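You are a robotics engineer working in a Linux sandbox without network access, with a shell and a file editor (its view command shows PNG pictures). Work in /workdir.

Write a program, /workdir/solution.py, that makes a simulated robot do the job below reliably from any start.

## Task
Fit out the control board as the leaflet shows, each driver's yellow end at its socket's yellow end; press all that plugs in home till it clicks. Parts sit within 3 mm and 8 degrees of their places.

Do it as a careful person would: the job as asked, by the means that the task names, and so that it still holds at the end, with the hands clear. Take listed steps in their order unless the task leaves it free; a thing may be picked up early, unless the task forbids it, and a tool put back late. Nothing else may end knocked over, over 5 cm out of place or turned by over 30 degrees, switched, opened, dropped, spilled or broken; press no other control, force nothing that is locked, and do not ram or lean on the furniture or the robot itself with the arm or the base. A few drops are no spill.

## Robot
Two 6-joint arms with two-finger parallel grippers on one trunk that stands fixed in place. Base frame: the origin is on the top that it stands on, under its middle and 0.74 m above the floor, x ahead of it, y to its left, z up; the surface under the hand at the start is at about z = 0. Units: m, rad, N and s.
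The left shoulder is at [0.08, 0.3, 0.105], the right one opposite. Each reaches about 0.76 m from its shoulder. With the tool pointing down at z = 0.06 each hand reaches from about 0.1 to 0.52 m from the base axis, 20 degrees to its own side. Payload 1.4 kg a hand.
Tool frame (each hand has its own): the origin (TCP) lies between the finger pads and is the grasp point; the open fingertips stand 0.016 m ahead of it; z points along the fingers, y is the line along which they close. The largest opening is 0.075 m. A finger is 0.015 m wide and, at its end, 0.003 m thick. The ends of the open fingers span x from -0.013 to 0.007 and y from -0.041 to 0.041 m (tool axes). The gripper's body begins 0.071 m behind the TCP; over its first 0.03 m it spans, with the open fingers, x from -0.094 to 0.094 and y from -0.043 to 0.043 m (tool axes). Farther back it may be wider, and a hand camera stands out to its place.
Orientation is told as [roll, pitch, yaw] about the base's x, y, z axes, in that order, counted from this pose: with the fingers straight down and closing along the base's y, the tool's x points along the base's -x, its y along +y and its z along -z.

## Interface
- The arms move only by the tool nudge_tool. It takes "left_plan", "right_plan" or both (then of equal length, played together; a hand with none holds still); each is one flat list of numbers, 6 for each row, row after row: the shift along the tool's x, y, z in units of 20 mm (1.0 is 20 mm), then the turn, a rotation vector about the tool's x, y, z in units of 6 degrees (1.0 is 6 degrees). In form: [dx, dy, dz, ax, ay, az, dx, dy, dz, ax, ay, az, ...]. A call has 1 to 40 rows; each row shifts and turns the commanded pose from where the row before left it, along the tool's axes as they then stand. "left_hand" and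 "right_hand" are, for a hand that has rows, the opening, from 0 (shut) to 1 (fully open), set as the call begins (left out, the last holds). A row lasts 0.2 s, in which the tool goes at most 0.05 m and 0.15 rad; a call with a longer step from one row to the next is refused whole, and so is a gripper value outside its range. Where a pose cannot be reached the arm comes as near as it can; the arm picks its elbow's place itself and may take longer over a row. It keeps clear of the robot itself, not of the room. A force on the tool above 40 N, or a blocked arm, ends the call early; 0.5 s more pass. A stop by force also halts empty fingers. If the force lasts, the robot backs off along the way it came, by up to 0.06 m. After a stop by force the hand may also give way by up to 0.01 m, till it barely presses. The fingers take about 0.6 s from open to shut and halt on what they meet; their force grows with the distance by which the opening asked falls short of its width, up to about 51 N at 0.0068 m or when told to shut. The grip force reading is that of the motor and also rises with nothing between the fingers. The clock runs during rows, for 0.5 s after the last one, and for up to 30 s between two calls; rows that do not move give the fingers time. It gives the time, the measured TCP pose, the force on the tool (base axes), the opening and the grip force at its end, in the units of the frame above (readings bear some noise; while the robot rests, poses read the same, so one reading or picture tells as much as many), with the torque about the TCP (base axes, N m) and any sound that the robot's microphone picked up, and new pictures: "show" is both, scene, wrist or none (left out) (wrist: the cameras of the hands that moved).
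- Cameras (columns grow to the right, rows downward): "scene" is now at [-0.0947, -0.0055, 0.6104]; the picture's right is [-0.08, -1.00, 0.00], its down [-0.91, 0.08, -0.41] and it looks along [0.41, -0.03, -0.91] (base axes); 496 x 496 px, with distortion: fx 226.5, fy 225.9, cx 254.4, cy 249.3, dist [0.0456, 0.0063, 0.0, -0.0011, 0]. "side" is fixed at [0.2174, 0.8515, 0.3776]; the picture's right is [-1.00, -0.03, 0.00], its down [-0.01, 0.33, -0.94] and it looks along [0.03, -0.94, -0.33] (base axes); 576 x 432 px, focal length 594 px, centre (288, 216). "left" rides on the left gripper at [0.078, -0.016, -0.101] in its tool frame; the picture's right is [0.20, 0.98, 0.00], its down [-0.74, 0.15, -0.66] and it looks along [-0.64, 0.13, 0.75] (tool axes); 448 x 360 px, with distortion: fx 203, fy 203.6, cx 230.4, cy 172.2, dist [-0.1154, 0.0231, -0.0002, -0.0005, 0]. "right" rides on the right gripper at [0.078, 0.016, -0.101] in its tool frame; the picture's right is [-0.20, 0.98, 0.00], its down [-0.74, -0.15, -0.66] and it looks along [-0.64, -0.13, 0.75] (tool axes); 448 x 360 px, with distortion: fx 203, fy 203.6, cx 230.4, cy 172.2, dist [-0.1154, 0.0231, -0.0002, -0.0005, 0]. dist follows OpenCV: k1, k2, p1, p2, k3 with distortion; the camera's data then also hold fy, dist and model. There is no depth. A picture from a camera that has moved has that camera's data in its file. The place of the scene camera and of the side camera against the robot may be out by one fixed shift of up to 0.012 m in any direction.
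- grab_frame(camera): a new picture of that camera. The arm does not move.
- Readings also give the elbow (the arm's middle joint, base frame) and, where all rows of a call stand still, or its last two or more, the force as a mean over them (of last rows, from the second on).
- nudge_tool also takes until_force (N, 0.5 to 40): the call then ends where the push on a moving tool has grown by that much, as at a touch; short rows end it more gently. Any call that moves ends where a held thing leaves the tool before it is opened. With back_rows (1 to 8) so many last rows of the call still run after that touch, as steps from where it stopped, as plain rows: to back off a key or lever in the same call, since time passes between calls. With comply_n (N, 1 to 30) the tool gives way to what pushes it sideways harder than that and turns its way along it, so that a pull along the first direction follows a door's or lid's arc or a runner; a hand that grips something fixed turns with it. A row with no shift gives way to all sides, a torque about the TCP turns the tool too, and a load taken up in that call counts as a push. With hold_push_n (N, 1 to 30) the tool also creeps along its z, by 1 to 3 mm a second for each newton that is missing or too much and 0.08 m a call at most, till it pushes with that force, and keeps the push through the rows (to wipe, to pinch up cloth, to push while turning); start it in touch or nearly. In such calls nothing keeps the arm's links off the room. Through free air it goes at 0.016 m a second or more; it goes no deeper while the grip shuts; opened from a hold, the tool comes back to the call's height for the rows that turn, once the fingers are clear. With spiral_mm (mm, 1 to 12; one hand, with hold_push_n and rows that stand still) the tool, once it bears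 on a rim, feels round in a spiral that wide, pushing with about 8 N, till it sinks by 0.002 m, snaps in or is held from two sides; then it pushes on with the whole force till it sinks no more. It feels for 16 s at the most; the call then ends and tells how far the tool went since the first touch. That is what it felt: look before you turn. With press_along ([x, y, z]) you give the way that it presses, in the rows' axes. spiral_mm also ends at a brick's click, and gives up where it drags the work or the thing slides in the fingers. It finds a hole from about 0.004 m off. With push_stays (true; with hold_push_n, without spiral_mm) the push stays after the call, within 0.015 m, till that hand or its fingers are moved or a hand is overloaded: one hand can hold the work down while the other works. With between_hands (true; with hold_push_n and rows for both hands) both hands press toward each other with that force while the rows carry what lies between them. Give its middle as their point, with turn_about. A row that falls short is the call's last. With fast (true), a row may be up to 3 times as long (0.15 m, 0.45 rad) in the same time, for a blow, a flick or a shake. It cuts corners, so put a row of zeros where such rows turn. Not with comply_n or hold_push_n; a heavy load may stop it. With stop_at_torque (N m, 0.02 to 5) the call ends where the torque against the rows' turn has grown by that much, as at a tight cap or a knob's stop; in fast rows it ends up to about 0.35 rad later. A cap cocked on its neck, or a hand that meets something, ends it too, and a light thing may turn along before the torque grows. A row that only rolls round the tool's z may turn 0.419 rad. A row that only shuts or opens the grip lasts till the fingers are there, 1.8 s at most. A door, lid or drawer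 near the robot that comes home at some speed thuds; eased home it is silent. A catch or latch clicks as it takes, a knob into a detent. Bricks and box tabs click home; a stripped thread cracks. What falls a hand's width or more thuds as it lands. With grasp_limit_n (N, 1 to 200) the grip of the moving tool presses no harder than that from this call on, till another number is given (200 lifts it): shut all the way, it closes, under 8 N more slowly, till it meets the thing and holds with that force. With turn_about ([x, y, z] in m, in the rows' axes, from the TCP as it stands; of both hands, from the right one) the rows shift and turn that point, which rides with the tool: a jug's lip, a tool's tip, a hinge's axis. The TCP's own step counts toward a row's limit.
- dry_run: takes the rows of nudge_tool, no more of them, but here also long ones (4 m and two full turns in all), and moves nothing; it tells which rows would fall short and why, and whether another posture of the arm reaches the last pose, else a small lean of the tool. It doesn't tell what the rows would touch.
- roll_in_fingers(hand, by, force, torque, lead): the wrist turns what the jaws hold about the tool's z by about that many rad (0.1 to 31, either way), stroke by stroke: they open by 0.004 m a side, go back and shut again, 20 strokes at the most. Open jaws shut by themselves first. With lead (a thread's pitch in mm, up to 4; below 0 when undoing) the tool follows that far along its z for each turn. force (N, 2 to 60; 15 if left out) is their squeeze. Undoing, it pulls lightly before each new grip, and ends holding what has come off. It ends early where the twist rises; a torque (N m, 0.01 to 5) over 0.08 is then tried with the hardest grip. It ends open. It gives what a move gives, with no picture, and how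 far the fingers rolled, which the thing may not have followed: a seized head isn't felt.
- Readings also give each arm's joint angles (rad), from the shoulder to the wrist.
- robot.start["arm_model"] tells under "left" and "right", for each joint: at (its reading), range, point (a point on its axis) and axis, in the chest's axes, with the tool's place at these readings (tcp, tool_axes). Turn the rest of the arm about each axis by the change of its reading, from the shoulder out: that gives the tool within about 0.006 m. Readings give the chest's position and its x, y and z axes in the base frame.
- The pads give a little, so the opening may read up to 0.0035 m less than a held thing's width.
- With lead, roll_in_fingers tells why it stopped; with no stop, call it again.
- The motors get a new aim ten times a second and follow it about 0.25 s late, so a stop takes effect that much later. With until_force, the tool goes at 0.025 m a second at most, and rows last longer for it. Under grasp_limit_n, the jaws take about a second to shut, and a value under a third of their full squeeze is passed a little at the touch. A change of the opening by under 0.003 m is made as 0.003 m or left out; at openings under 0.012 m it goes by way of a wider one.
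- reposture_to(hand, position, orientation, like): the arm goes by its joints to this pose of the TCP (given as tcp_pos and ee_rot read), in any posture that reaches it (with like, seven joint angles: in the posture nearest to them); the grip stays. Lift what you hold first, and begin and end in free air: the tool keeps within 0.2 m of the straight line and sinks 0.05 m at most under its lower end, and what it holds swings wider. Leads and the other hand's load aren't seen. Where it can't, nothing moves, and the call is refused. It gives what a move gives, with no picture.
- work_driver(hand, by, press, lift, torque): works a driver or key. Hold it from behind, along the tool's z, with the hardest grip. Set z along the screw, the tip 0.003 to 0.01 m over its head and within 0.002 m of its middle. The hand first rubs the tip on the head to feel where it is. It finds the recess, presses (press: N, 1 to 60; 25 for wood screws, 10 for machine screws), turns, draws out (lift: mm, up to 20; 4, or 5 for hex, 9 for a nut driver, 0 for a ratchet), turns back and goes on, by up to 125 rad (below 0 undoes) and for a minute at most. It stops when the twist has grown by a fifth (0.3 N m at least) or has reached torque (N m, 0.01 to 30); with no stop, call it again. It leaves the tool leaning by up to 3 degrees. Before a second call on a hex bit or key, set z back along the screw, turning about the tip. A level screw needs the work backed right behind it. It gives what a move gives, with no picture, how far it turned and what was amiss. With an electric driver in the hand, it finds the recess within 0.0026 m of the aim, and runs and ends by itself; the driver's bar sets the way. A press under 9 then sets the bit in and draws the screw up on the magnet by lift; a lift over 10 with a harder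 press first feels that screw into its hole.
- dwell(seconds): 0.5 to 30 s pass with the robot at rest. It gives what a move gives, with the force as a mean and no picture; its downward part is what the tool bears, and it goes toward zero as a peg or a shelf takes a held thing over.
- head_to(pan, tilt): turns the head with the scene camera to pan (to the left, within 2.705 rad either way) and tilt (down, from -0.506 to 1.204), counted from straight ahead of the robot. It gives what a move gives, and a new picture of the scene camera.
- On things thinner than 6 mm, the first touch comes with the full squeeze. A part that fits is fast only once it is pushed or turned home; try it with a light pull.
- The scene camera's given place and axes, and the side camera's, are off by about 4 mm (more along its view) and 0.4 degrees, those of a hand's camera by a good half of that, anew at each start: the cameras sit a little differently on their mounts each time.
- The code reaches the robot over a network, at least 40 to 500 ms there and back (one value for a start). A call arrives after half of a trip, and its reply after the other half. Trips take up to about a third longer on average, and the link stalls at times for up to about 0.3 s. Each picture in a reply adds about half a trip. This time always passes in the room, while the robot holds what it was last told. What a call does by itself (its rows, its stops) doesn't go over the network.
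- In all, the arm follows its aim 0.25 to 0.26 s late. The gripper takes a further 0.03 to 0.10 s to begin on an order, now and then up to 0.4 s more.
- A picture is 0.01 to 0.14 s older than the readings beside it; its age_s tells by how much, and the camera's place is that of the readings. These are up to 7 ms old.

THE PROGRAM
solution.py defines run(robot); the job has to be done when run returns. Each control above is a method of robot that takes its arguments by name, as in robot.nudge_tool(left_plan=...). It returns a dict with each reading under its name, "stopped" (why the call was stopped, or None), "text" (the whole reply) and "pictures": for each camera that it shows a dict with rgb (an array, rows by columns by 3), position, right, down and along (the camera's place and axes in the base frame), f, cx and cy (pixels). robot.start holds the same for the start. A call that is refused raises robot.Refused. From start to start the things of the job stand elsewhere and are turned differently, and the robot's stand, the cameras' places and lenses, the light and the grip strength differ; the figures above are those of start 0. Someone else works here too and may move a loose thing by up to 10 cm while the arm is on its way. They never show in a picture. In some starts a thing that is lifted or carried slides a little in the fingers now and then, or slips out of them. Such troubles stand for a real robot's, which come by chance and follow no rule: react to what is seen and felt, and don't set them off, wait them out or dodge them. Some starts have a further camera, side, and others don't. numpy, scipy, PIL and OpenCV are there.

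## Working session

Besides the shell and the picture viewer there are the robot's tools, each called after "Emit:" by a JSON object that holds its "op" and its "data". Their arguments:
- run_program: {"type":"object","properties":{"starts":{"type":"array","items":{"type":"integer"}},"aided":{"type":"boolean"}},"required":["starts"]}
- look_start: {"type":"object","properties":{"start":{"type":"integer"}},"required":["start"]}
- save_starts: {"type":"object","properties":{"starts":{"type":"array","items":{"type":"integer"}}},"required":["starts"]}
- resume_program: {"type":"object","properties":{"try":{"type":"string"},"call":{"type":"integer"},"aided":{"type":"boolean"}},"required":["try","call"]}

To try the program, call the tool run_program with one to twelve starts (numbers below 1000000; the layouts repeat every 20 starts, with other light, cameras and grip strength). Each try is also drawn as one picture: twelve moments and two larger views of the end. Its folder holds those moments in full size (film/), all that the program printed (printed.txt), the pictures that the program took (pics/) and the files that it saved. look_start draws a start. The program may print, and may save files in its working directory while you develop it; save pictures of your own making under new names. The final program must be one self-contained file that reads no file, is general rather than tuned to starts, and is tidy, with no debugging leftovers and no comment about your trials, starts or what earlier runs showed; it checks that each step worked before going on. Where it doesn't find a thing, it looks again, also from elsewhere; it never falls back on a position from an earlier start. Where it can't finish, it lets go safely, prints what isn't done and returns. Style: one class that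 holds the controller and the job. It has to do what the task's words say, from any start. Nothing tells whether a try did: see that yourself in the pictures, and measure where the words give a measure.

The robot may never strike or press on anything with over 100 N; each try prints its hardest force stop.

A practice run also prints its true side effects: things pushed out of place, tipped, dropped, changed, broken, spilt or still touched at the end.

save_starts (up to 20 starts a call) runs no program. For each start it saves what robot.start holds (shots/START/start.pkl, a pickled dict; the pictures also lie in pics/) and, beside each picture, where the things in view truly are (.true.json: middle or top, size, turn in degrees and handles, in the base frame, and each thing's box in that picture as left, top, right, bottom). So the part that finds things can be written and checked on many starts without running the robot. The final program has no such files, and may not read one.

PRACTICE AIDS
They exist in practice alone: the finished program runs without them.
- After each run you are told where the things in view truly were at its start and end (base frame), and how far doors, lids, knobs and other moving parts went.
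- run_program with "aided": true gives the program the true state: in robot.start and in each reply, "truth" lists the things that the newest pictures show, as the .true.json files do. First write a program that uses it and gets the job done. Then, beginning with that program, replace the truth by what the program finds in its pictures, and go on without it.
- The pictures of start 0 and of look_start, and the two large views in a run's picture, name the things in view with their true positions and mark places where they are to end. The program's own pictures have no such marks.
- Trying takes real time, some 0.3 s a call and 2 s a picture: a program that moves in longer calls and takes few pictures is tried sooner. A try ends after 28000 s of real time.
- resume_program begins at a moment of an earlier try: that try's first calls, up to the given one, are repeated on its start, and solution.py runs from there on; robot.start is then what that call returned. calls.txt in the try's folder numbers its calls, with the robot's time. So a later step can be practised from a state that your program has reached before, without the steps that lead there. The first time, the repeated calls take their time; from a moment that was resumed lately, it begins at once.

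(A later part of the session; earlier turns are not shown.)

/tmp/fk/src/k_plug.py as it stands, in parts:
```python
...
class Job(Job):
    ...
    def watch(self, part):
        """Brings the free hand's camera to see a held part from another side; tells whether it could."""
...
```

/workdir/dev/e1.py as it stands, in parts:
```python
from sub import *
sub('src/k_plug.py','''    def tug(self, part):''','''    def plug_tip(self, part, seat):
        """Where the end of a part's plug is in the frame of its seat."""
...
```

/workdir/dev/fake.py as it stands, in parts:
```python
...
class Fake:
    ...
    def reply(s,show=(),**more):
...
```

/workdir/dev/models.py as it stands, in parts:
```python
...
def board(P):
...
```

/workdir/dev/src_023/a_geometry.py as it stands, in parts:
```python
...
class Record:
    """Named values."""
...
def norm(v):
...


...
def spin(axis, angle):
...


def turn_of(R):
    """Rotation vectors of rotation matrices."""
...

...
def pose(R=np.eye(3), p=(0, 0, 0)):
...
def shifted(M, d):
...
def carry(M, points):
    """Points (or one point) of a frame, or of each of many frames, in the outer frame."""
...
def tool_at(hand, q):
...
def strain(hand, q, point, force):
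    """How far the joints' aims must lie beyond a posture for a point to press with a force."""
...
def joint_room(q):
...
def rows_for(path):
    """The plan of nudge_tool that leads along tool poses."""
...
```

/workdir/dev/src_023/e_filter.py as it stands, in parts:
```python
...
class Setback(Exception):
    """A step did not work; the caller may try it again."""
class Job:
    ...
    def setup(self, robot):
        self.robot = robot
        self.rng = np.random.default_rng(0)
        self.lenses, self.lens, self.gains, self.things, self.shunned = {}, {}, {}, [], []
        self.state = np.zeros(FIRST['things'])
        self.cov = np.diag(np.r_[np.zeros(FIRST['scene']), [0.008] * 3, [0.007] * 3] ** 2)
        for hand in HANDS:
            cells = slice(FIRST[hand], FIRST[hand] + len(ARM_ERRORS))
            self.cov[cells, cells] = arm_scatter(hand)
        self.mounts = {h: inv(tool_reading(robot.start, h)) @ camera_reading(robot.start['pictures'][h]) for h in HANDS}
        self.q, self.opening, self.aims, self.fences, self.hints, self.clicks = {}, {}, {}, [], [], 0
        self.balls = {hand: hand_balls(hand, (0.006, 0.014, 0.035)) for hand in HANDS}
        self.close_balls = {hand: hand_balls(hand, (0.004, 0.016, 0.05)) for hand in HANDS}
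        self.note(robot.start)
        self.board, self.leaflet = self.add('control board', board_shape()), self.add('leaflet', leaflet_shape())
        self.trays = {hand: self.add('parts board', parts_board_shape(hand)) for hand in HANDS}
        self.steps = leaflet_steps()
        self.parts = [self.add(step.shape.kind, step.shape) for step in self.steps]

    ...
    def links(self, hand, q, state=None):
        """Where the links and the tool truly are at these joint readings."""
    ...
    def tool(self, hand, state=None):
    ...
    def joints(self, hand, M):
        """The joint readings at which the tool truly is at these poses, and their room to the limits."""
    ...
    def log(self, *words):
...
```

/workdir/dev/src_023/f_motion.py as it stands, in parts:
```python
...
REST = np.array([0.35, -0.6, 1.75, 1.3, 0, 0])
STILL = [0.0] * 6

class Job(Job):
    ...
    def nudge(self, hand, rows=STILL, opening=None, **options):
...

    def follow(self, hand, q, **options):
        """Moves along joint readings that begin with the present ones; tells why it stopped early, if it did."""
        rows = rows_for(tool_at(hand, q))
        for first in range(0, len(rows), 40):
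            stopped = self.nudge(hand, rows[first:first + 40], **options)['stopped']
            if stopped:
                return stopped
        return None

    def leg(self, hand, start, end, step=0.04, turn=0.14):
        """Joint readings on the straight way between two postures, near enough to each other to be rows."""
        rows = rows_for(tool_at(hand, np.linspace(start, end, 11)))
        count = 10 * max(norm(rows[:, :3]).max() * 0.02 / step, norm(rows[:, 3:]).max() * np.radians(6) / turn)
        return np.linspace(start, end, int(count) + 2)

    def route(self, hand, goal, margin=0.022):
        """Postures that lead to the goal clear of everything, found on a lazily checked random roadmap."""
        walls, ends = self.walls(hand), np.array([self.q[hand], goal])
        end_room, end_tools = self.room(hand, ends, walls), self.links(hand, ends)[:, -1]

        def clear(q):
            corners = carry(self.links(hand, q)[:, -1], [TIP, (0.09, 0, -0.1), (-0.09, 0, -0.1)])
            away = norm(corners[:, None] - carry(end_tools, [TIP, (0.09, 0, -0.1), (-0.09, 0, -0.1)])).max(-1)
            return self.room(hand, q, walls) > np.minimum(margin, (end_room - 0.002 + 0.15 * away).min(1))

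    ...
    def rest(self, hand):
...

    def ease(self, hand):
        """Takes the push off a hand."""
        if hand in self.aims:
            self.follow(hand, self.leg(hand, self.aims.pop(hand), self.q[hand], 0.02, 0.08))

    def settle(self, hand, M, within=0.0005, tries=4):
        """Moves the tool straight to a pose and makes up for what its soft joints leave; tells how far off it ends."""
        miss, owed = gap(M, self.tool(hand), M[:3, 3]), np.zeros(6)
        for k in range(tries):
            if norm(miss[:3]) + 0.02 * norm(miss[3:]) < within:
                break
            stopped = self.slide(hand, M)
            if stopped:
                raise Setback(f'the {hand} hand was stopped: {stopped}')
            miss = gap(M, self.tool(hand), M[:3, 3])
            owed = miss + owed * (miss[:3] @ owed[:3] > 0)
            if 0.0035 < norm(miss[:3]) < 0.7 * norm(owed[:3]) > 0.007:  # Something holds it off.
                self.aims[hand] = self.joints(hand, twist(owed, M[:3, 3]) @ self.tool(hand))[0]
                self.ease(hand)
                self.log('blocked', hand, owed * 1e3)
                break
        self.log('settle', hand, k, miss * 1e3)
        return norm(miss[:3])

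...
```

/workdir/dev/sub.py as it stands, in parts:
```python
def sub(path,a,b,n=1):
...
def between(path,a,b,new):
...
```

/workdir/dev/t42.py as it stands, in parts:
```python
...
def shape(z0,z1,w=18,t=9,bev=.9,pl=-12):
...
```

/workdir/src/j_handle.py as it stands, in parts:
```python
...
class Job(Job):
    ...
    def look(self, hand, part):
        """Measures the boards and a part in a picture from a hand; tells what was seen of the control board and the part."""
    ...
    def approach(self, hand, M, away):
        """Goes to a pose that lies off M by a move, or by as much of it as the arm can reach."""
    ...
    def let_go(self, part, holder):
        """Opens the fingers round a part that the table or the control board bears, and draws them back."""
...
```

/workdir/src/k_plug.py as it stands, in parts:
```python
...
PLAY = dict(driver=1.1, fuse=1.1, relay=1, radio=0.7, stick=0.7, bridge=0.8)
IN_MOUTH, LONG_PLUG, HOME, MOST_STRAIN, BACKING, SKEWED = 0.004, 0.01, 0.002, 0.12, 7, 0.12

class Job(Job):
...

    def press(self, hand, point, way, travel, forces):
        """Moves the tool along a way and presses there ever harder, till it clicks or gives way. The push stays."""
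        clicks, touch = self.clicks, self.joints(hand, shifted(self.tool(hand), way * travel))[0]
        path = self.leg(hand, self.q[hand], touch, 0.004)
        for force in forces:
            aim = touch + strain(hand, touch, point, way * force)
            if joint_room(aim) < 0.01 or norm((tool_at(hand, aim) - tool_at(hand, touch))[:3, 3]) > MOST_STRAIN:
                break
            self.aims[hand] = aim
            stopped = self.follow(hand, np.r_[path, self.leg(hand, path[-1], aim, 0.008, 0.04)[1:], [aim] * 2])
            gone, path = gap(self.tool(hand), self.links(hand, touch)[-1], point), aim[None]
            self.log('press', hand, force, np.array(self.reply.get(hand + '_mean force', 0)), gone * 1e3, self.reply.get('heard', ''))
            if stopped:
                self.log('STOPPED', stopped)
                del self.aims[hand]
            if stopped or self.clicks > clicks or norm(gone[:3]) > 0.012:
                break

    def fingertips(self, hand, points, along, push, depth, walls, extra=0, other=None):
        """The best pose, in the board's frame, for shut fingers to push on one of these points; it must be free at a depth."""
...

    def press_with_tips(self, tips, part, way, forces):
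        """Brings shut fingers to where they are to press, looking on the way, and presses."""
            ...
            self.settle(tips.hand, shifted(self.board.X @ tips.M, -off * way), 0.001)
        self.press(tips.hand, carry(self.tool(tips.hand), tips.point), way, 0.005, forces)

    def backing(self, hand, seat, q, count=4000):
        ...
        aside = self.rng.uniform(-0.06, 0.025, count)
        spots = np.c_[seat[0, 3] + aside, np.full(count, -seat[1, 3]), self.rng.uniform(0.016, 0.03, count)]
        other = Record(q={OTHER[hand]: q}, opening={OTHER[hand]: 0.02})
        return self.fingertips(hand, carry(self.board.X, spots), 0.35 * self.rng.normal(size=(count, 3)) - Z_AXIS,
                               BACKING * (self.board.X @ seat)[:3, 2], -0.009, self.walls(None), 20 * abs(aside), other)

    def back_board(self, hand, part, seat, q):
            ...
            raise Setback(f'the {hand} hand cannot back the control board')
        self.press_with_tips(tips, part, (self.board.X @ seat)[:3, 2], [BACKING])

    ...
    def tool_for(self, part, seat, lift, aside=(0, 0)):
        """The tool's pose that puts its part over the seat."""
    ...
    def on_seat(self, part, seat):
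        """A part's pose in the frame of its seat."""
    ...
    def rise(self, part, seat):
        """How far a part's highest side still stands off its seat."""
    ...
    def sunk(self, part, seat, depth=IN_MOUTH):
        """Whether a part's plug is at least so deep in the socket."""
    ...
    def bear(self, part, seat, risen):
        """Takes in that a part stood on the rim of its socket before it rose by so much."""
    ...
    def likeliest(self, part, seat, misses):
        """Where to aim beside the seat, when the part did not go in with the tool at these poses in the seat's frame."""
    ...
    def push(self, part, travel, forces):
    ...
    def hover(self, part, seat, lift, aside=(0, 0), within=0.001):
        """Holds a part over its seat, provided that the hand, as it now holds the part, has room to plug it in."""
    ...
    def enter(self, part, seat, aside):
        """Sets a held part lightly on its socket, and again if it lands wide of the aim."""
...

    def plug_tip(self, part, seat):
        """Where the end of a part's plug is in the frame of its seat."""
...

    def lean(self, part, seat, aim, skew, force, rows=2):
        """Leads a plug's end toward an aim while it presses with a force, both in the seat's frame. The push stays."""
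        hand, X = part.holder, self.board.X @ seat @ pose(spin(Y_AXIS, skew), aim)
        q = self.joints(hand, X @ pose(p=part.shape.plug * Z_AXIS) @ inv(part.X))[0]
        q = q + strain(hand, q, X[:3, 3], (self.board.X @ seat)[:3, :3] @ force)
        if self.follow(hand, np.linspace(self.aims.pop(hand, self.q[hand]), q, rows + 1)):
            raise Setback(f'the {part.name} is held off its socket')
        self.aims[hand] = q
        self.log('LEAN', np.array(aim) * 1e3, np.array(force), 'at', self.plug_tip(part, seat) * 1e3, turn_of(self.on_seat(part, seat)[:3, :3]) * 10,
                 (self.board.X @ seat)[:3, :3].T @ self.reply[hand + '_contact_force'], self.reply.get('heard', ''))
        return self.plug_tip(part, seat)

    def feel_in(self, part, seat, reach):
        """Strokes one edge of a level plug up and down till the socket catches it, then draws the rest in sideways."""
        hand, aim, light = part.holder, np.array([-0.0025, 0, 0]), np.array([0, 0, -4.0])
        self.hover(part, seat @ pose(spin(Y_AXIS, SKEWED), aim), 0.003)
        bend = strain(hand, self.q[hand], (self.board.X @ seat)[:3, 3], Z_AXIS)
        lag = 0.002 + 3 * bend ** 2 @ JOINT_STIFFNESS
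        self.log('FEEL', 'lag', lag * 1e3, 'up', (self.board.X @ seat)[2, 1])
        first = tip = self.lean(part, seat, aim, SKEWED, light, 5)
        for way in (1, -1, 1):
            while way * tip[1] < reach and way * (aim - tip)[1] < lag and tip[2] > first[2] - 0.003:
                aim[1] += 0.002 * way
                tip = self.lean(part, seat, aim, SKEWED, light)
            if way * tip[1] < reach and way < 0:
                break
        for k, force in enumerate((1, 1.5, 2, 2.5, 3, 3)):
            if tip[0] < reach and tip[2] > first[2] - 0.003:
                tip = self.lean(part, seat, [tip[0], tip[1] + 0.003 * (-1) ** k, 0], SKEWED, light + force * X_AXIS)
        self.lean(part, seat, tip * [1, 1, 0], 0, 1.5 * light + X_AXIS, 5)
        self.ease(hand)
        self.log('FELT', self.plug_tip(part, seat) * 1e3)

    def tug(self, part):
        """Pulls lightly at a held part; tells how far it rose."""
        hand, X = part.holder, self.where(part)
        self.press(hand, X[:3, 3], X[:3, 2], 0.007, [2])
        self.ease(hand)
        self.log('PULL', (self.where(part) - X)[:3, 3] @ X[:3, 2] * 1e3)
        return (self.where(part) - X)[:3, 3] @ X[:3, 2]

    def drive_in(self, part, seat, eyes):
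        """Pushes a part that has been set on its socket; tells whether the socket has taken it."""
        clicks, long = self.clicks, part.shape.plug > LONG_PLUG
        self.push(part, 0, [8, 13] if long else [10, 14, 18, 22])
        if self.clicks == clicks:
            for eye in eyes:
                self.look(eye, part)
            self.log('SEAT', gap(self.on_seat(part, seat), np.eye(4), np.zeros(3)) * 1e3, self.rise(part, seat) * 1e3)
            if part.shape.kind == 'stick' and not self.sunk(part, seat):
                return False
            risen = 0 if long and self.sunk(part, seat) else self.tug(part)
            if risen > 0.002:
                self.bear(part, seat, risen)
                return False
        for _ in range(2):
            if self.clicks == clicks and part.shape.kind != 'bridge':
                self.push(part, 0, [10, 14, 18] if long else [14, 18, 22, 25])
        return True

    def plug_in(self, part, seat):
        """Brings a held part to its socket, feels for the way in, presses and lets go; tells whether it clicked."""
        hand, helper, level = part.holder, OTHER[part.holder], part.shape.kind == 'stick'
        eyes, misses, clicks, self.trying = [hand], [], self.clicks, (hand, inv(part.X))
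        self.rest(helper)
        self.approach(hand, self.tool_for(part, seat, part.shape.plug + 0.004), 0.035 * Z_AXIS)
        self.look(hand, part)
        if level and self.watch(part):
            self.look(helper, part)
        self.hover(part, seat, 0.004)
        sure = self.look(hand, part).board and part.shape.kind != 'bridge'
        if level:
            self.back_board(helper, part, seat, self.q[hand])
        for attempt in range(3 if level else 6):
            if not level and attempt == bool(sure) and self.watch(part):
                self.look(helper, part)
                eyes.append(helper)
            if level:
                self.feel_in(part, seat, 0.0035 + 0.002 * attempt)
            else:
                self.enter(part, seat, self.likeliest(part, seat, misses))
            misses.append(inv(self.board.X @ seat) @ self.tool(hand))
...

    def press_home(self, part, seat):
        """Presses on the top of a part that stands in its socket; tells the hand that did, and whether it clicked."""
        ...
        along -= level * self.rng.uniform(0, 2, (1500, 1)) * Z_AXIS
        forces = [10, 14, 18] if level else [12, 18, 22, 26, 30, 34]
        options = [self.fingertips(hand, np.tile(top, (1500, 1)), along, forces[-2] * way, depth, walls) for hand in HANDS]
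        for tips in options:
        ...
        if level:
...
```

```bash
cd /workdir; cat > dev/e2.py <<'EOF'
from sub import *
between('src/k_plug.py','''    def press(self, hand''','''    def fingertips(''','''    def press(self, hand, point, way, travel, forces):
        """Moves the tool along a way and presses there ever harder, till it clicks or gives way. The push stays."""
        clicks, touch = self.clicks, self.joints(hand, shifted(self.tool(hand), way * travel))[0]
        path, bend = self.leg(hand, self.q[hand], touch, 0.004), strain(hand, touch, point, way)
        for force in forces:
            aim = touch + force * bend
            if joint_room(aim) < 0.01 or norm((tool_at(hand, aim) - tool_at(hand, touch))[:3, 3]) > MOST_STRAIN:
                self.log('STRAINED', force, joint_room(aim))
                break
            stopped = self.exert(hand, np.r_[path, self.leg(hand, path[-1], aim, 0.008, 0.04)[1:], [aim] * 2], force)
            gone, path = gap(self.tool(hand), self.links(hand, touch)[-1], point), aim[None]
            self.log('press', hand, force, np.array(self.reply.get(hand + '_mean force', 0)), gone * 1e3, self.reply.get('heard', ''),
                     np.array(self.reply[OTHER[hand] + '_contact_force']) if self.backer else '')
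            if stopped or self.clicks > clicks or norm(gone[:3]) > 0.012:
                break
        return Record(hand=hand, touch=touch, bend=bend)

''')
sub('src/k_plug.py','''        self.press(tips.hand, carry(self.tool(tips.hand), tips.point), way, 0.005, forces)''','''        return self.press(tips.hand, carry(self.tool(tips.hand), tips.point), way, 0.005, forces)''')
sub('src/k_plug.py','''self.rng.uniform(0.016, 0.03, count)]''','''self.rng.uniform(0.014, 0.026, count)]''')
sub('src/k_plug.py','''BACKING * (self.board.X @ seat)[:3, 2], -0.009''','''12 * (self.board.X @ seat)[:3, 2], -0.009''')
sub('src/k_plug.py','''        self.press_with_tips(tips, part, (self.board.X @ seat)[:3, 2], [BACKING])''','''        self.backer = self.press_with_tips(tips, part, (self.board.X @ seat)[:3, 2], [BACKING])''')
sub('src/k_plug.py','IN_MOUTH, LONG_PLUG, HOME, MOST_STRAIN, BACKING, SKEWED = 0.004, 0.01, 0.002, 0.12, 7, 0.12','IN_MOUTH, LONG_PLUG, HOME, MOST_STRAIN, SKEWED = 0.003, 0.01, 0.002, 0.15, 0.12\nLEVEL_FORCES = [8, 12, 15, 18, 21]')
sub('src/f_motion.py','STILL = [0.0] * 6','STILL, BACKING = [0.0] * 6, 4')
between('src/f_motion.py','''    def follow(self''','''    def leg(''','''    def follow(self, hand, q, **options):
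        """Moves along joint readings that begin with the present ones; tells why it stopped early, if it did."""
        rows = rows_for(tool_at(hand, q))
        for first in range(0, len(rows), 40):
            stopped = self.nudge(hand, rows[first:first + 40], **options)['stopped']
            if stopped:
                return stopped
        return None

    def exert(self, hand, path, force=0):
        """Leads the joints' aims along a path, beyond what the tool touches. A hand that backs the board meets the force."""
        backer, options = self.backer, {}
        if backer and backer.hand in self.aims:
            aims = backer.touch + np.outer(np.linspace(BACKING, max(force - 3, BACKING), 20), backer.bend)
            aims = np.linspace(self.aims[backer.hand], aims[np.maximum(joint_room(aims) > 0.01, aims is None).nonzero()[0].max(initial=0)], len(path))
            options[backer.hand + '_plan'], self.aims[backer.hand] = rows_for(tool_at(backer.hand, aims)).ravel().tolist(), aims[-1]
        self.aims[hand] = path[-1]
        stopped = self.follow(hand, path, **options)
        if stopped:
            self.log('STOPPED', stopped)
            self.aims.clear()
        return stopped

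''')
sub('src/f_motion.py','''            aims = backer.touch + np.outer(np.linspace(BACKING, max(force - 3, BACKING), 20), backer.bend)
            aims = np.linspace(self.aims[backer.hand], aims[np.maximum(joint_room(aims) > 0.01, aims is None).nonzero()[0].max(initial=0)], len(path))
''','''            aim = np.clip(backer.touch + max(force - 3, BACKING) * backer.bend, JOINT_LOW + 0.02, JOINT_HIGH - 0.02)
            aims = np.linspace(self.aims[backer.hand], aim, len(path))
''')
between('src/f_motion.py','''    def ease(self''','''    def settle(''','''    def ease(self, hand):
        """Takes the push off a hand, and first off the other if this one backs it."""
        if self.backer and self.backer.hand == hand:
            self.ease(OTHER[hand])
            self.backer = None
        if hand in self.aims:
            self.exert(hand, self.leg(hand, self.aims[hand], self.q[hand], *((0.01, 0.04) if self.backer else (0.02, 0.08))))
            self.aims.pop(hand, None)

''')
sub('src/e_filter.py','''self.hints, self.clicks = {}, {}, {}, [], [], 0''','''self.hints, self.clicks, self.backer = {}, {}, {}, [], [], 0, None''')
between('src/k_plug.py','''    def plug_tip(''','''    def tug(''','''    def lean(self, part, seat, aim, skew, force, rows=2):
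        """Leads a plug's end toward an aim while it presses with a force; tells where it gets. All is in the seat's frame."""
        hand, mouth = part.holder, self.board.X @ seat
        X = mouth @ pose(spin(Y_AXIS, skew), aim)
        q = self.joints(hand, X @ pose(p=part.shape.plug * Z_AXIS) @ inv(part.X))[0]
        q += strain(hand, q, X[:3, 3], mouth[:3, :3] @ force)
        if self.exert(hand, np.linspace(self.aims.get(hand, self.q[hand]), q, rows + 1)):
            raise Setback(f'the {part.name} is held off its socket')
        tip = carry(self.on_seat(part, seat), -part.shape.plug * Z_AXIS)
        self.log('LEAN', np.array(aim) * 1e3, np.array(force), 'at', tip * 1e3, turn_of(self.on_seat(part, seat)[:3, :3]) * 10,
                 mouth[:3, :3].T @ self.reply[hand + '_contact_force'], self.reply.get('heard', ''))
        return tip

    def stroke(self, part, seat, reach):
        """Strokes one edge of a level plug up and down its wall; tells the aim at which the socket has caught it, or None."""
        hand, aim = part.holder, np.array([-0.0025, 0, 0])
        self.hover(part, seat @ pose(spin(Y_AXIS, SKEWED), aim), 0.003)
        lag = 0.002 + 3 * strain(hand, self.q[hand], (self.board.X @ seat)[:3, 3], Z_AXIS) ** 2 @ JOINT_STIFFNESS
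        self.log('FEEL', 'lag', lag * 1e3, 'up', (self.board.X @ seat)[2, 1])
        first = tip = self.lean(part, seat, aim, SKEWED, FEELING, 5)
        for way in (1, -1, 1):
            aim[1] = tip[1]
            while way * tip[1] < reach or tip[2] < first[2] - 0.0007 and way * tip[1] < reach + 0.002:
                aim[1] += way * lag / 4
                tip = self.lean(part, seat, aim, SKEWED, FEELING, 3)
                if way * (aim - tip)[1] > lag or tip[2] < first[2] - 0.003:
                    return tip * [1, 1, 0] + way * lag / 2 * Y_AXIS
        return None

    def feel_in(self, part, seat, reach):
        """Lets the socket catch one edge of a level plug, draws the rest in sideways and straightens it; tells whether it could."""
        aim = self.stroke(part, seat, reach)
        for k, force in enumerate(() if aim is None else (1, 1.5, 2, 2.5)):
            tip = self.lean(part, seat, aim - 0.002 * (k % 2) * Y_AXIS, SKEWED, FEELING + force * X_AXIS, 3)
            aim[0] = tip[0]
            if tip[0] > reach:
                break
        if aim is not None:
            self.lean(part, seat, tip * [1, 1, 0], 0, 1.5 * FEELING + X_AXIS, 5)
        self.ease(part.holder)
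        self.log('FELT', aim is not None, gap(self.on_seat(part, seat), np.eye(4), np.zeros(3)) * 1e3)
        return aim is not None

''')
sub('src/k_plug.py','LEVEL_FORCES = [8, 12, 15, 18, 21]','FEELING, LEVEL_FORCES = np.array([0, 0, -4.0]), [8, 12, 15, 18, 21]')
between('src/k_plug.py','''    def drive_in(''','''    def press_home(''','''    def drive_in(self, part, seat, eyes):
        """Pushes a part that has been set on its socket; tells whether the socket has taken it."""
        clicks, bridge = self.clicks, part.shape.kind == 'bridge'
        self.push(part, 0, [8, 13] if bridge else [10, 14, 18, 22])
        if self.clicks == clicks:
            for eye in eyes:
                self.look(eye, part)
            self.log('SEAT', gap(self.on_seat(part, seat), np.eye(4), np.zeros(3)) * 1e3, self.rise(part, seat) * 1e3)
            risen = 0 if bridge and self.sunk(part, seat) else self.tug(part)
            if risen > 0.002:
                self.bear(part, seat, risen)
                return False
        for _ in range(2):
            if self.clicks == clicks and not bridge:
                self.push(part, 0, [14, 18, 22, 25])
        return True

    def plug_down(self, part, seat, sure):
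        """Tries a part on an upright socket at one likely spot after another; tells whether it went in."""
        hand, eyes, misses = part.holder, [part.holder], []
        for attempt in range(6):
            if attempt == bool(sure) and self.watch(part):
                self.look(OTHER[hand], part)
                eyes.append(OTHER[hand])
            self.enter(part, seat, self.likeliest(part, seat, misses))
            misses.append(inv(self.board.X @ seat) @ self.tool(hand))
            if self.drive_in(part, seat, eyes):
                return True
        return False

    def plug_level(self, part, seat):
        """Feels a part into a socket in the board's side while the other hand backs the board; tells whether it went in."""
        hand, clicks = part.holder, self.clicks
        self.back_board(OTHER[hand], part, seat, self.q[hand])
        for reach in (0.004, 0.006, 0.008):
            for _ in range(2 * self.feel_in(part, seat, reach)):
                if self.clicks == clicks:
                    self.push(part, 0, LEVEL_FORCES)
            if self.clicks > clicks:
                return True
            self.look(hand, part)
            self.log('SEAT', gap(self.on_seat(part, seat), np.eye(4), np.zeros(3)) * 1e3, self.rise(part, seat) * 1e3)
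            if self.sunk(part, seat, part.shape.plug - 2 * HOME):
                return True
        return False

    def plug_in(self, part, seat):
        """Brings a held part to its socket, finds the way in, presses and lets go; tells whether it clicked."""
        hand, level = part.holder, part.shape.kind == 'stick'
        clicks, self.trying = self.clicks, (hand, inv(part.X))
        self.rest(OTHER[hand])
        self.approach(hand, self.tool_for(part, seat, part.shape.plug + 0.004), 0.035 * Z_AXIS)
        self.look(hand, part)
        if level and self.watch(part):
            self.look(OTHER[hand], part)
        self.hover(part, seat, 0.004)
        sure = self.look(hand, part).board and part.shape.kind != 'bridge'
        if not (self.plug_level(part, seat) if level else self.plug_down(part, seat, sure)):
            raise Setback(f'the {part.name} does not go in')
        self.let_go(part, 'board')
        return self.clicks > clicks

''')
sub('src/k_plug.py','''        forces = [10, 14, 18] if level else [12, 18, 22, 26, 30, 34]
        options = [self.fingertips(hand, np.tile(top, (1500, 1)), along, forces[-2] * way, depth, walls) for hand in HANDS]''','''        forces = LEVEL_FORCES if level else [8, 12] if part.shape.kind == 'bridge' else [12, 18, 22, 26, 30]
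        options = [self.fingertips(hand, np.tile(top, (1500, 1)), along, forces[-2] * way, depth, walls) for hand in HANDS]''')
EOF
cd dev; python3 e2.py; ./notes.sh 024_start41 'PLAN\|SETB\|shut\|part stick' 150 | head -40
```

```text
249 79 PLAN memory stick 1.78 ['right'] [1.78]
260 83 part stick None right near True area 1003 colour 1.16 values [2.15] miss [1.47 0.79 1.13 32.89 26.58 -17.29] odds -1.51
265 88 part stick None right near True area 1191 colour 0.88 values [1.74] miss [-0.92 0.1 0.08 14.36 -15.74 15.12] odds -2.8
271 93 part stick None right near True area 1185 colour 1.05 values [2.06] miss [-0.08 -0.07 -0.58 13.26 -1.13 10.24] odds -3.82
277 98 shut right 17.0 18.0 53.2 [-0.56 -0.47 0.33]
279 100 part stick right right near True area 1230 colour -0.19 values [2.53] miss [0.15 -0.35 0.79 16.65 -0.29 -5.9 ] odds -1.83
279 100 PLAN memory stick 1.66 ['right'] [1.66]
285 102 part stick right right near True area 1222 colour -0.48 values [3.2] miss [-0.23 0.36 -0.66 -16.01 -7.72 11.66] odds -2.64
291 104 part stick right left wide True area 481 colour -1.05 values [2.37 2.54 2.7 ] miss [-14.64 7.61 6.02 84.44 -86.6 907.81] odds 138.76
291 104 SETBACK the stick sits askew in the fingers
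325 117 PLAN memory stick 2.31 ['right'] [2.31]
338 121 part stick None right near True area 981 colour 1.32 values [2.47] miss [-0.48 1.62 2.73 116.55 -14.24 -17.64] odds -1.42
344 126 part stick None right near True area 1201 colour 1.14 values [1.94] miss [0.22 0.21 0.48 86.04 -10.55 0.4 ] odds -3.61
350 131 part stick None right near True area 1195 colour 1.16 values [2.01] miss [0.21 0.06 -0.05 75.41 -5.89 -8.07] odds -3.91
356 136 shut right 17.0 18.0 52.8 [-0.08 0.39 1.26]
358 138 part stick right right near True area 1169 colour 0.03 values [1.99] miss [0.73 2.83 -1.08 40.05 70.66 -27.46] odds 0.05
358 138 PLAN memory stick 2.33 ['right'] [2.33]
364 140 part stick right right wide True area 1148 colour -0.31 values [2.39 2.68] miss [-1.34 -3.9 -2.65 -63.7 9.36 48.14] odds 17.04
377 146 part stick right right wide True area 1294 colour -0.5 values [2.44 2.56 2.62] miss [-0.36 6.42 -10.87 -543.49 71.75 95.9 ] odds 28.55
398 158 SETBACK the stick sits askew in the fingers
400 161 PLAN memory stick 6.1 ['right', 'left', 'right'] [0.46 0.22 1.68]
410 164 part stick right right near True area 1708 colour 0.59 values [2.35] miss [-0.17 0. -4.11 19.54 -3.46 -16.05] odds -2.03
416 166 part stick right left near True area 1663 colour -0.11 values [2.09] miss [-1.49 -4.58 -0.57 29.18 -40.61 32.91] odds -0.5
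416 166 SETBACK the left hand has no room to take the stick
416 167 PLAN memory stick 6.52 ['right', 'left', 'right'] [0.46 0.66 2.28]
430 170 part stick right right near True area 1854 colour -0.7 values [2.23] miss [0.17 -0.03 -1.21 -54.57 29.65 -17.61] odds -2.55
438 172 part stick right left near True area 1579 colour -0.29 values [1.92] miss [3.79 -0.47 1.31 -10.14 2.86 36.29] odds 2.8
450 180 part stick right left near True area 464 colour -0.15 values [2.62] miss [-1.9 -2.66 -0.36 -10.49 -19.24 -14.5 ] odds 2.27
456 185 part stick right left wide True area 469 colour -0.11 values [1.83 2.51] miss [-3.17 -1.67 0.53 -16.48 -86.55 -79.36] odds 12.67
462 190 shut left 8.3 9.0 52.9 [0.32 -0.12 0.62]
466 193 part stick left left near True area 850 colour 0.71 values [3.49] miss [0.04 -2.88 0.67 7.87 -8.44 -5.57] odds -0.1
467 194 part stick left right near True area 983 colour 0.4 values [3.18] miss [-1.15 -0.51 -0.16 15.01 14.22 -20.13] odds -2.14
472 195 PLAN memory stick 10.51 ['left', 'right'] [0.26 8.7 ]
476 197 part stick left left near True area 862 colour -0.53 values [3.56] miss [0.15 -0.44 0.35 -21.18 -28.82 22.43] odds -2.3
481 199 part stick left right near True area 2746 colour 0.87 values [2.56] miss [1.06 -0.38 -0.42 -7.54 1.78 -1.99] odds -2.34
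487 202 part stick left right near True area 1261 colour 0.56 values [2.49] miss [0.17 0.75 -0.01 16.07 9.48 -9.54] odds -3.7
493 207 part stick left right near True area 1608 colour -0.14 values [2.87] miss [0.44 0.18 0.14 10.56 18.55 -16.12] odds -3.97
499 212 part stick left right near True area 1606 colour -0.38 values [2.87] miss [-0.14 0.15 0.56 10.74 -2.5 -13.25] odds -4.53
505 217 shut right 17.0 18.0 53.3 [0.36 1.12 -0.88]
508 220 part stick right right near True area 1836 colour -0.71 values [2.83] miss [-0.3 1.04 1.43 -33.27 -0.99 0.01] odds -1.61
```

```bash
cd /workdir/dev; cat looks.py; python3 looks.py 024_start41 98-160
```

```text
import sys,glob,cv2; sys.path.insert(0,'/workdir/dev')
from mont import mont
run=sys.argv[1]; fs=[]
for a in sys.argv[2:]:
    lo,hi=(map(int,a.split('-')) if '-' in a else (int(a),int(a)))
    fs+=[f for f in sorted(glob.glob(f'/workdir/runs/{run}/look/*.jpg')) if lo<=int(f.split('/')[-1][:4])<=hi]
mont([cv2.imread(f)[...,::-1] for f in fs],3 if len(fs)>4 else 2,'/workdir/v/looks.png',[f.split('/')[-1][:-4] for f in fs])
```

```bash
cd /workdir; wc -l src/*.py; cat src/f_motion.py
```

```text
   204 src/a_geometry.py
   108 src/b_shapes.py
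   180 src/c_models.py
   420 src/d_vision.py
   237 src/e_filter.py
   198 src/f_motion.py
   113 src/g_survey.py
   228 src/h_parts.py
   175 src/i_grasps.py
   229 src/j_handle.py
   264 src/k_plug.py
    96 src/l_job.py
  2452 total
from e_filter import *

JOINT_WEIGHTS = np.array([1, 1, 1, 0.7, 0.7, 0.45])
REST = np.array([0.35, -0.6, 1.75, 1.3, 0, 0])
STILL, BACKING = [0.0] * 6, 4


class Job(Job):
    # ------------------------------------------------------------ moving

    def held(self, hand):
        return next((t for t in self.things if t.holder == hand), None)

    def walls(self, hand=None, without=()):
        """All that a hand must keep clear of; with no hand, the same without the arms."""
        shapes = [(TABLE, np.eye(4)), (STAND, np.eye(4))] + self.fences
        shapes += self.arm_shapes(OTHER[hand]) if hand else []
        shapes += [(t.shape, self.where(t)) for t in self.things
                   if t.X is not None and t not in without and t.holder not in set(HANDS) - {OTHER.get(hand)}]
        return joined([walls_of(*shape) for shape in shapes])

    def room(self, hand, q, walls, opening=None, load=True, beyond=0.03):
        """How far an arm, its hand and its load stay off the walls at these joint readings."""
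        frames, balls, part = self.links(hand, q), self.balls[hand], self.held(hand)
        points, radii = balls.points + balls.sides * (self.opening[hand] if opening is None else opening), balls.radii
        if load and part:
            points, radii = np.r_[points, carry(part.X, part.shape.skin)], np.pad(radii, (0, len(part.shape.skin)))
        room = clearance(walls, carry(frames[..., -1, :, :], points), radii, beyond)
        for link, heights, radius in ARM_BALLS:
            centres = carry(frames[..., link, :, :], np.outer(heights, Z_AXIS))
            room = np.minimum(room, clearance(walls, centres, radius, beyond))
        camera = carry(inv(frames[..., 1, :, :]) @ frames[..., -1, :, :], self.mounts[hand][:3, 3])
        return np.minimum(room, norm(camera - np.clip(camera, 0, UPPER_ARM * Z_AXIS)) - 0.07)

    def nudge(self, hand, rows=STILL, opening=None, **options):
        if opening is not None:
            options[hand + '_hand'] = float(np.clip(opening / FULL_OPENING, 0, 1))
        try:
            self.note(self.robot.nudge_tool(**{hand + '_plan': np.ravel(rows).tolist()}, **options))
        except self.robot.Refused as refusal:
            raise Setback(f'a move was refused: {refusal}')
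        for part in filter(None, map(self.held, HANDS)):
            if self.opening[part.holder] < 0.0003:
                part.X = part.holder = None
                raise Setback(f'the {part.name} has slipped out of the fingers')
        return self.reply

    def follow(self, hand, q, **options):
        """Moves along joint readings that begin with the present ones; tells why it stopped early, if it did."""
        rows = rows_for(tool_at(hand, q))
        for first in range(0, len(rows), 40):
            stopped = self.nudge(hand, rows[first:first + 40], **options)['stopped']
            if stopped:
                return stopped
        return None

    def exert(self, hand, path, force=0):
        """Leads the joints' aims along a path, beyond what the tool touches. A hand that backs the board meets the force."""
        backer, options = self.backer, {}
        if backer and backer.hand in self.aims:
            aim = np.clip(backer.touch + max(force - 3, BACKING) * backer.bend, JOINT_LOW + 0.02, JOINT_HIGH - 0.02)
            aims = np.linspace(self.aims[backer.hand], aim, len(path))
            options[backer.hand + '_plan'], self.aims[backer.hand] = rows_for(tool_at(backer.hand, aims)).ravel().tolist(), aims[-1]
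        self.aims[hand] = path[-1]
        stopped = self.follow(hand, path, **options)
        if stopped:
            self.log('STOPPED', stopped)
            self.aims.clear()
        return stopped

    def leg(self, hand, start, end, step=0.04, turn=0.14):
        """Joint readings on the straight way between two postures, near enough to each other to be rows."""
        rows = rows_for(tool_at(hand, np.linspace(start, end, 11)))
        count = 10 * max(norm(rows[:, :3]).max() * 0.02 / step, norm(rows[:, 3:]).max() * np.radians(6) / turn)
        return np.linspace(start, end, int(count) + 2)

    def route(self, hand, goal, margin=0.022):
        """Postures that lead to the goal clear of everything, found on a lazily checked random roadmap."""
        walls, ends = self.walls(hand), np.array([self.q[hand], goal])
        end_room, end_tools = self.room(hand, ends, walls), self.links(hand, ends)[:, -1]

        def clear(q):
            corners = carry(self.links(hand, q)[:, -1], [TIP, (0.09, 0, -0.1), (-0.09, 0, -0.1)])
            away = norm(corners[:, None] - carry(end_tools, [TIP, (0.09, 0, -0.1), (-0.09, 0, -0.1)])).max(-1)
            return self.room(hand, q, walls) > np.minimum(margin, (end_room - 0.002 + 0.15 * away).min(1))

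        if clear(self.leg(hand, *ends, 0.012, 0.07)).all():
            return ends
        backed = [shifted(M, way * far) for M in end_tools for far in (0.03, 0.07)
                  for way in (Z_AXIS, -M[:3, 2], unit(Z_AXIS - M[:3, 2] + 1e-3))]
        backed, reach = self.joints(hand, np.array(backed))
        for spread in (0.35, 0.7):
            nodes = ends[0] + self.rng.random((120, 1)) * (ends[1] - ends[0]) + spread * self.rng.normal(size=(120, 6))
            nodes = np.r_[backed[reach > 0.03], np.clip(nodes, JOINT_LOW + 0.1, JOINT_HIGH - 0.1)]
            nodes = np.r_[ends, nodes[clear(nodes)][:60]]
            cost, checked = norm((nodes[:, None] - nodes) * JOINT_WEIGHTS) + 0.1, set()
            for _ in range(150):
                way = cheapest_way(cost)
                if way is None:
                    break
                for a, b in sorted(set(zip(way, way[1:])) - checked):
                    if not clear(self.leg(hand, nodes[a], nodes[b], 0.012, 0.07)).all():
                        cost[a, b] = cost[b, a] = np.inf
                        break
                    checked.add((a, b))
                else:
                    return nodes[way]
        return None

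    def travel(self, hand, goal, postures=None):
        """Goes to a posture by a clear way."""
        for _ in range(2):
            postures = self.route(hand, goal) if postures is None else postures
            if postures is None:
                raise Setback(f'the {hand} hand finds no clear way')
            path = np.concatenate([self.leg(hand, a, b) for a, b in zip(postures, postures[1:])])
            stopped, postures = self.follow(hand, path), None
            if stopped:
                raise Setback(f'the {hand} hand was stopped: {stopped}')
            if norm(rows_for(tool_at(hand, np.array([self.q[hand], goal])))[0]) < 1:
                return
        raise Setback(f'the {hand} hand falls short of its goal')

    def rest(self, hand):
        goal = REST * [SIDE[hand], 1, 1, 1, 1, 1]
        if norm(self.q[hand] - goal) > 0.2:
            self.travel(hand, goal)

    def slide(self, hand, M, step=0.015, **options):
        """Moves the tool straight to a pose."""
        q, _ = self.joints(hand, straight(self.tool(hand), M, step))
        return self.follow(hand, q, **options)

    def ease(self, hand):
        """Takes the push off a hand, and first off the other if this one backs it."""
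        if self.backer and self.backer.hand == hand:
            self.ease(OTHER[hand])
            self.backer = None
        if hand in self.aims:
            self.exert(hand, self.leg(hand, self.aims[hand], self.q[hand], *((0.01, 0.04) if self.backer else (0.02, 0.08))))
            self.aims.pop(hand, None)

    def settle(self, hand, M, within=0.0005, tries=4):
        """Moves the tool straight to a pose and makes up for what its soft joints leave; tells how far off it ends."""
        miss, owed = gap(M, self.tool(hand), M[:3, 3]), np.zeros(6)
        for k in range(tries):
            if norm(miss[:3]) + 0.02 * norm(miss[3:]) < within:
                break
            stopped = self.slide(hand, M)
            if stopped:
                raise Setback(f'the {hand} hand was stopped: {stopped}')
            miss = gap(M, self.tool(hand), M[:3, 3])
            owed = miss + owed * (miss[:3] @ owed[:3] > 0)
            if 0.0035 < norm(miss[:3]) < 0.7 * norm(owed[:3]) > 0.007:  # Something holds it off.
                self.aims[hand] = self.joints(hand, twist(owed, M[:3, 3]) @ self.tool(hand))[0]
                self.ease(hand)
                self.log('blocked', hand, owed * 1e3)
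                break
        self.log('settle', hand, k, miss * 1e3)
        return norm(miss[:3])

    def back_off(self, hand):
        """Takes the push off a hand and draws it away from what it is close to."""
        self.ease(hand)
        M, part, walls = self.tool(hand), self.held(hand), self.walls(hand)
        if self.room(hand, self.q[hand], walls) < 0.01:
            ways = unit([Z_AXIS, -M[:3, 2], Z_AXIS - 0.99 * M[:3, 2], self.where(part)[:3, 2] if part else Z_AXIS])
            paths = shifted(M, ways[:, None] * np.linspace(0.003, 0.03, 8)[:, None])
            q, reach = self.joints(hand, paths)
            self.slide(hand, paths[np.argmax(self.room(hand, q, walls).sum(1) - (reach.min(1) < 0)), -1])

    def showing(self, hand, q, part):
        """The share of a part that a hand's camera would see from a posture."""
        view, lens = Record(name=hand, q={**self.q, hand: q}, opening=self.opening), self.lens[hand]
        X = inv(self.camera(view)) @ self.where(part)
        window = window_of(lens, carry(X, part.shape.verts), 1)
        seen, whole = ((render(lens, window, part.shape, X, others)[0] > 1).sum() for others in (self.others(view, part), ()))
        return seen / (whole + 1)

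    def viewpoint(self, hand, spot, near, far, cost, target=None, top=-0.6, count=4000):
        """Goes to a posture whose camera sees the spot; cost rates the directions and distances it is seen from."""
        side, distance = unit(self.rng.normal(size=(count, 3))), self.rng.uniform(near, far, count)
        ray = np.c_[self.rng.uniform(-0.5, 0.5, count), self.rng.uniform(top, -0.25, count), np.ones(count)]
        R = facing(-side) @ spin(Z_AXIS, self.rng.uniform(-np.pi, np.pi, count)) @ np.swapaxes(facing(ray), 1, 2)
        q, reach = self.joints(hand, pose(R, spot + side * distance[:, None]) @ inv(self.mount(hand, self.state)))
        total = cost(side, distance) + 0.25 * norm((q - self.q[hand]) * JOINT_WEIGHTS)
        order = [k for k in np.argsort(total) if reach[k] > 0.08 and np.isfinite(total[k])]
        walls, screens = self.walls(hand), self.walls(hand, [target])
        for first in range(0, len(order), 25):
            some = np.array(order[first:first + 25])
            sight = spot + side[some, None] * np.geomspace(0.01 if target else 0.18 * distance[some], distance[some], 24).T[..., None]
            free = some[(self.room(hand, q[some], walls) > 0.02) & (clearance(screens, sight) > 0.002)]
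            for k in [k for k in free[:8] if not target or self.showing(hand, q[k], target) > 0.35][:2]:
                postures = self.route(hand, q[k])
                if postures is not None:
                    self.travel(hand, q[k], postures)
                    return side[k]
        raise Setback(f'the {hand} camera cannot see the spot')
```

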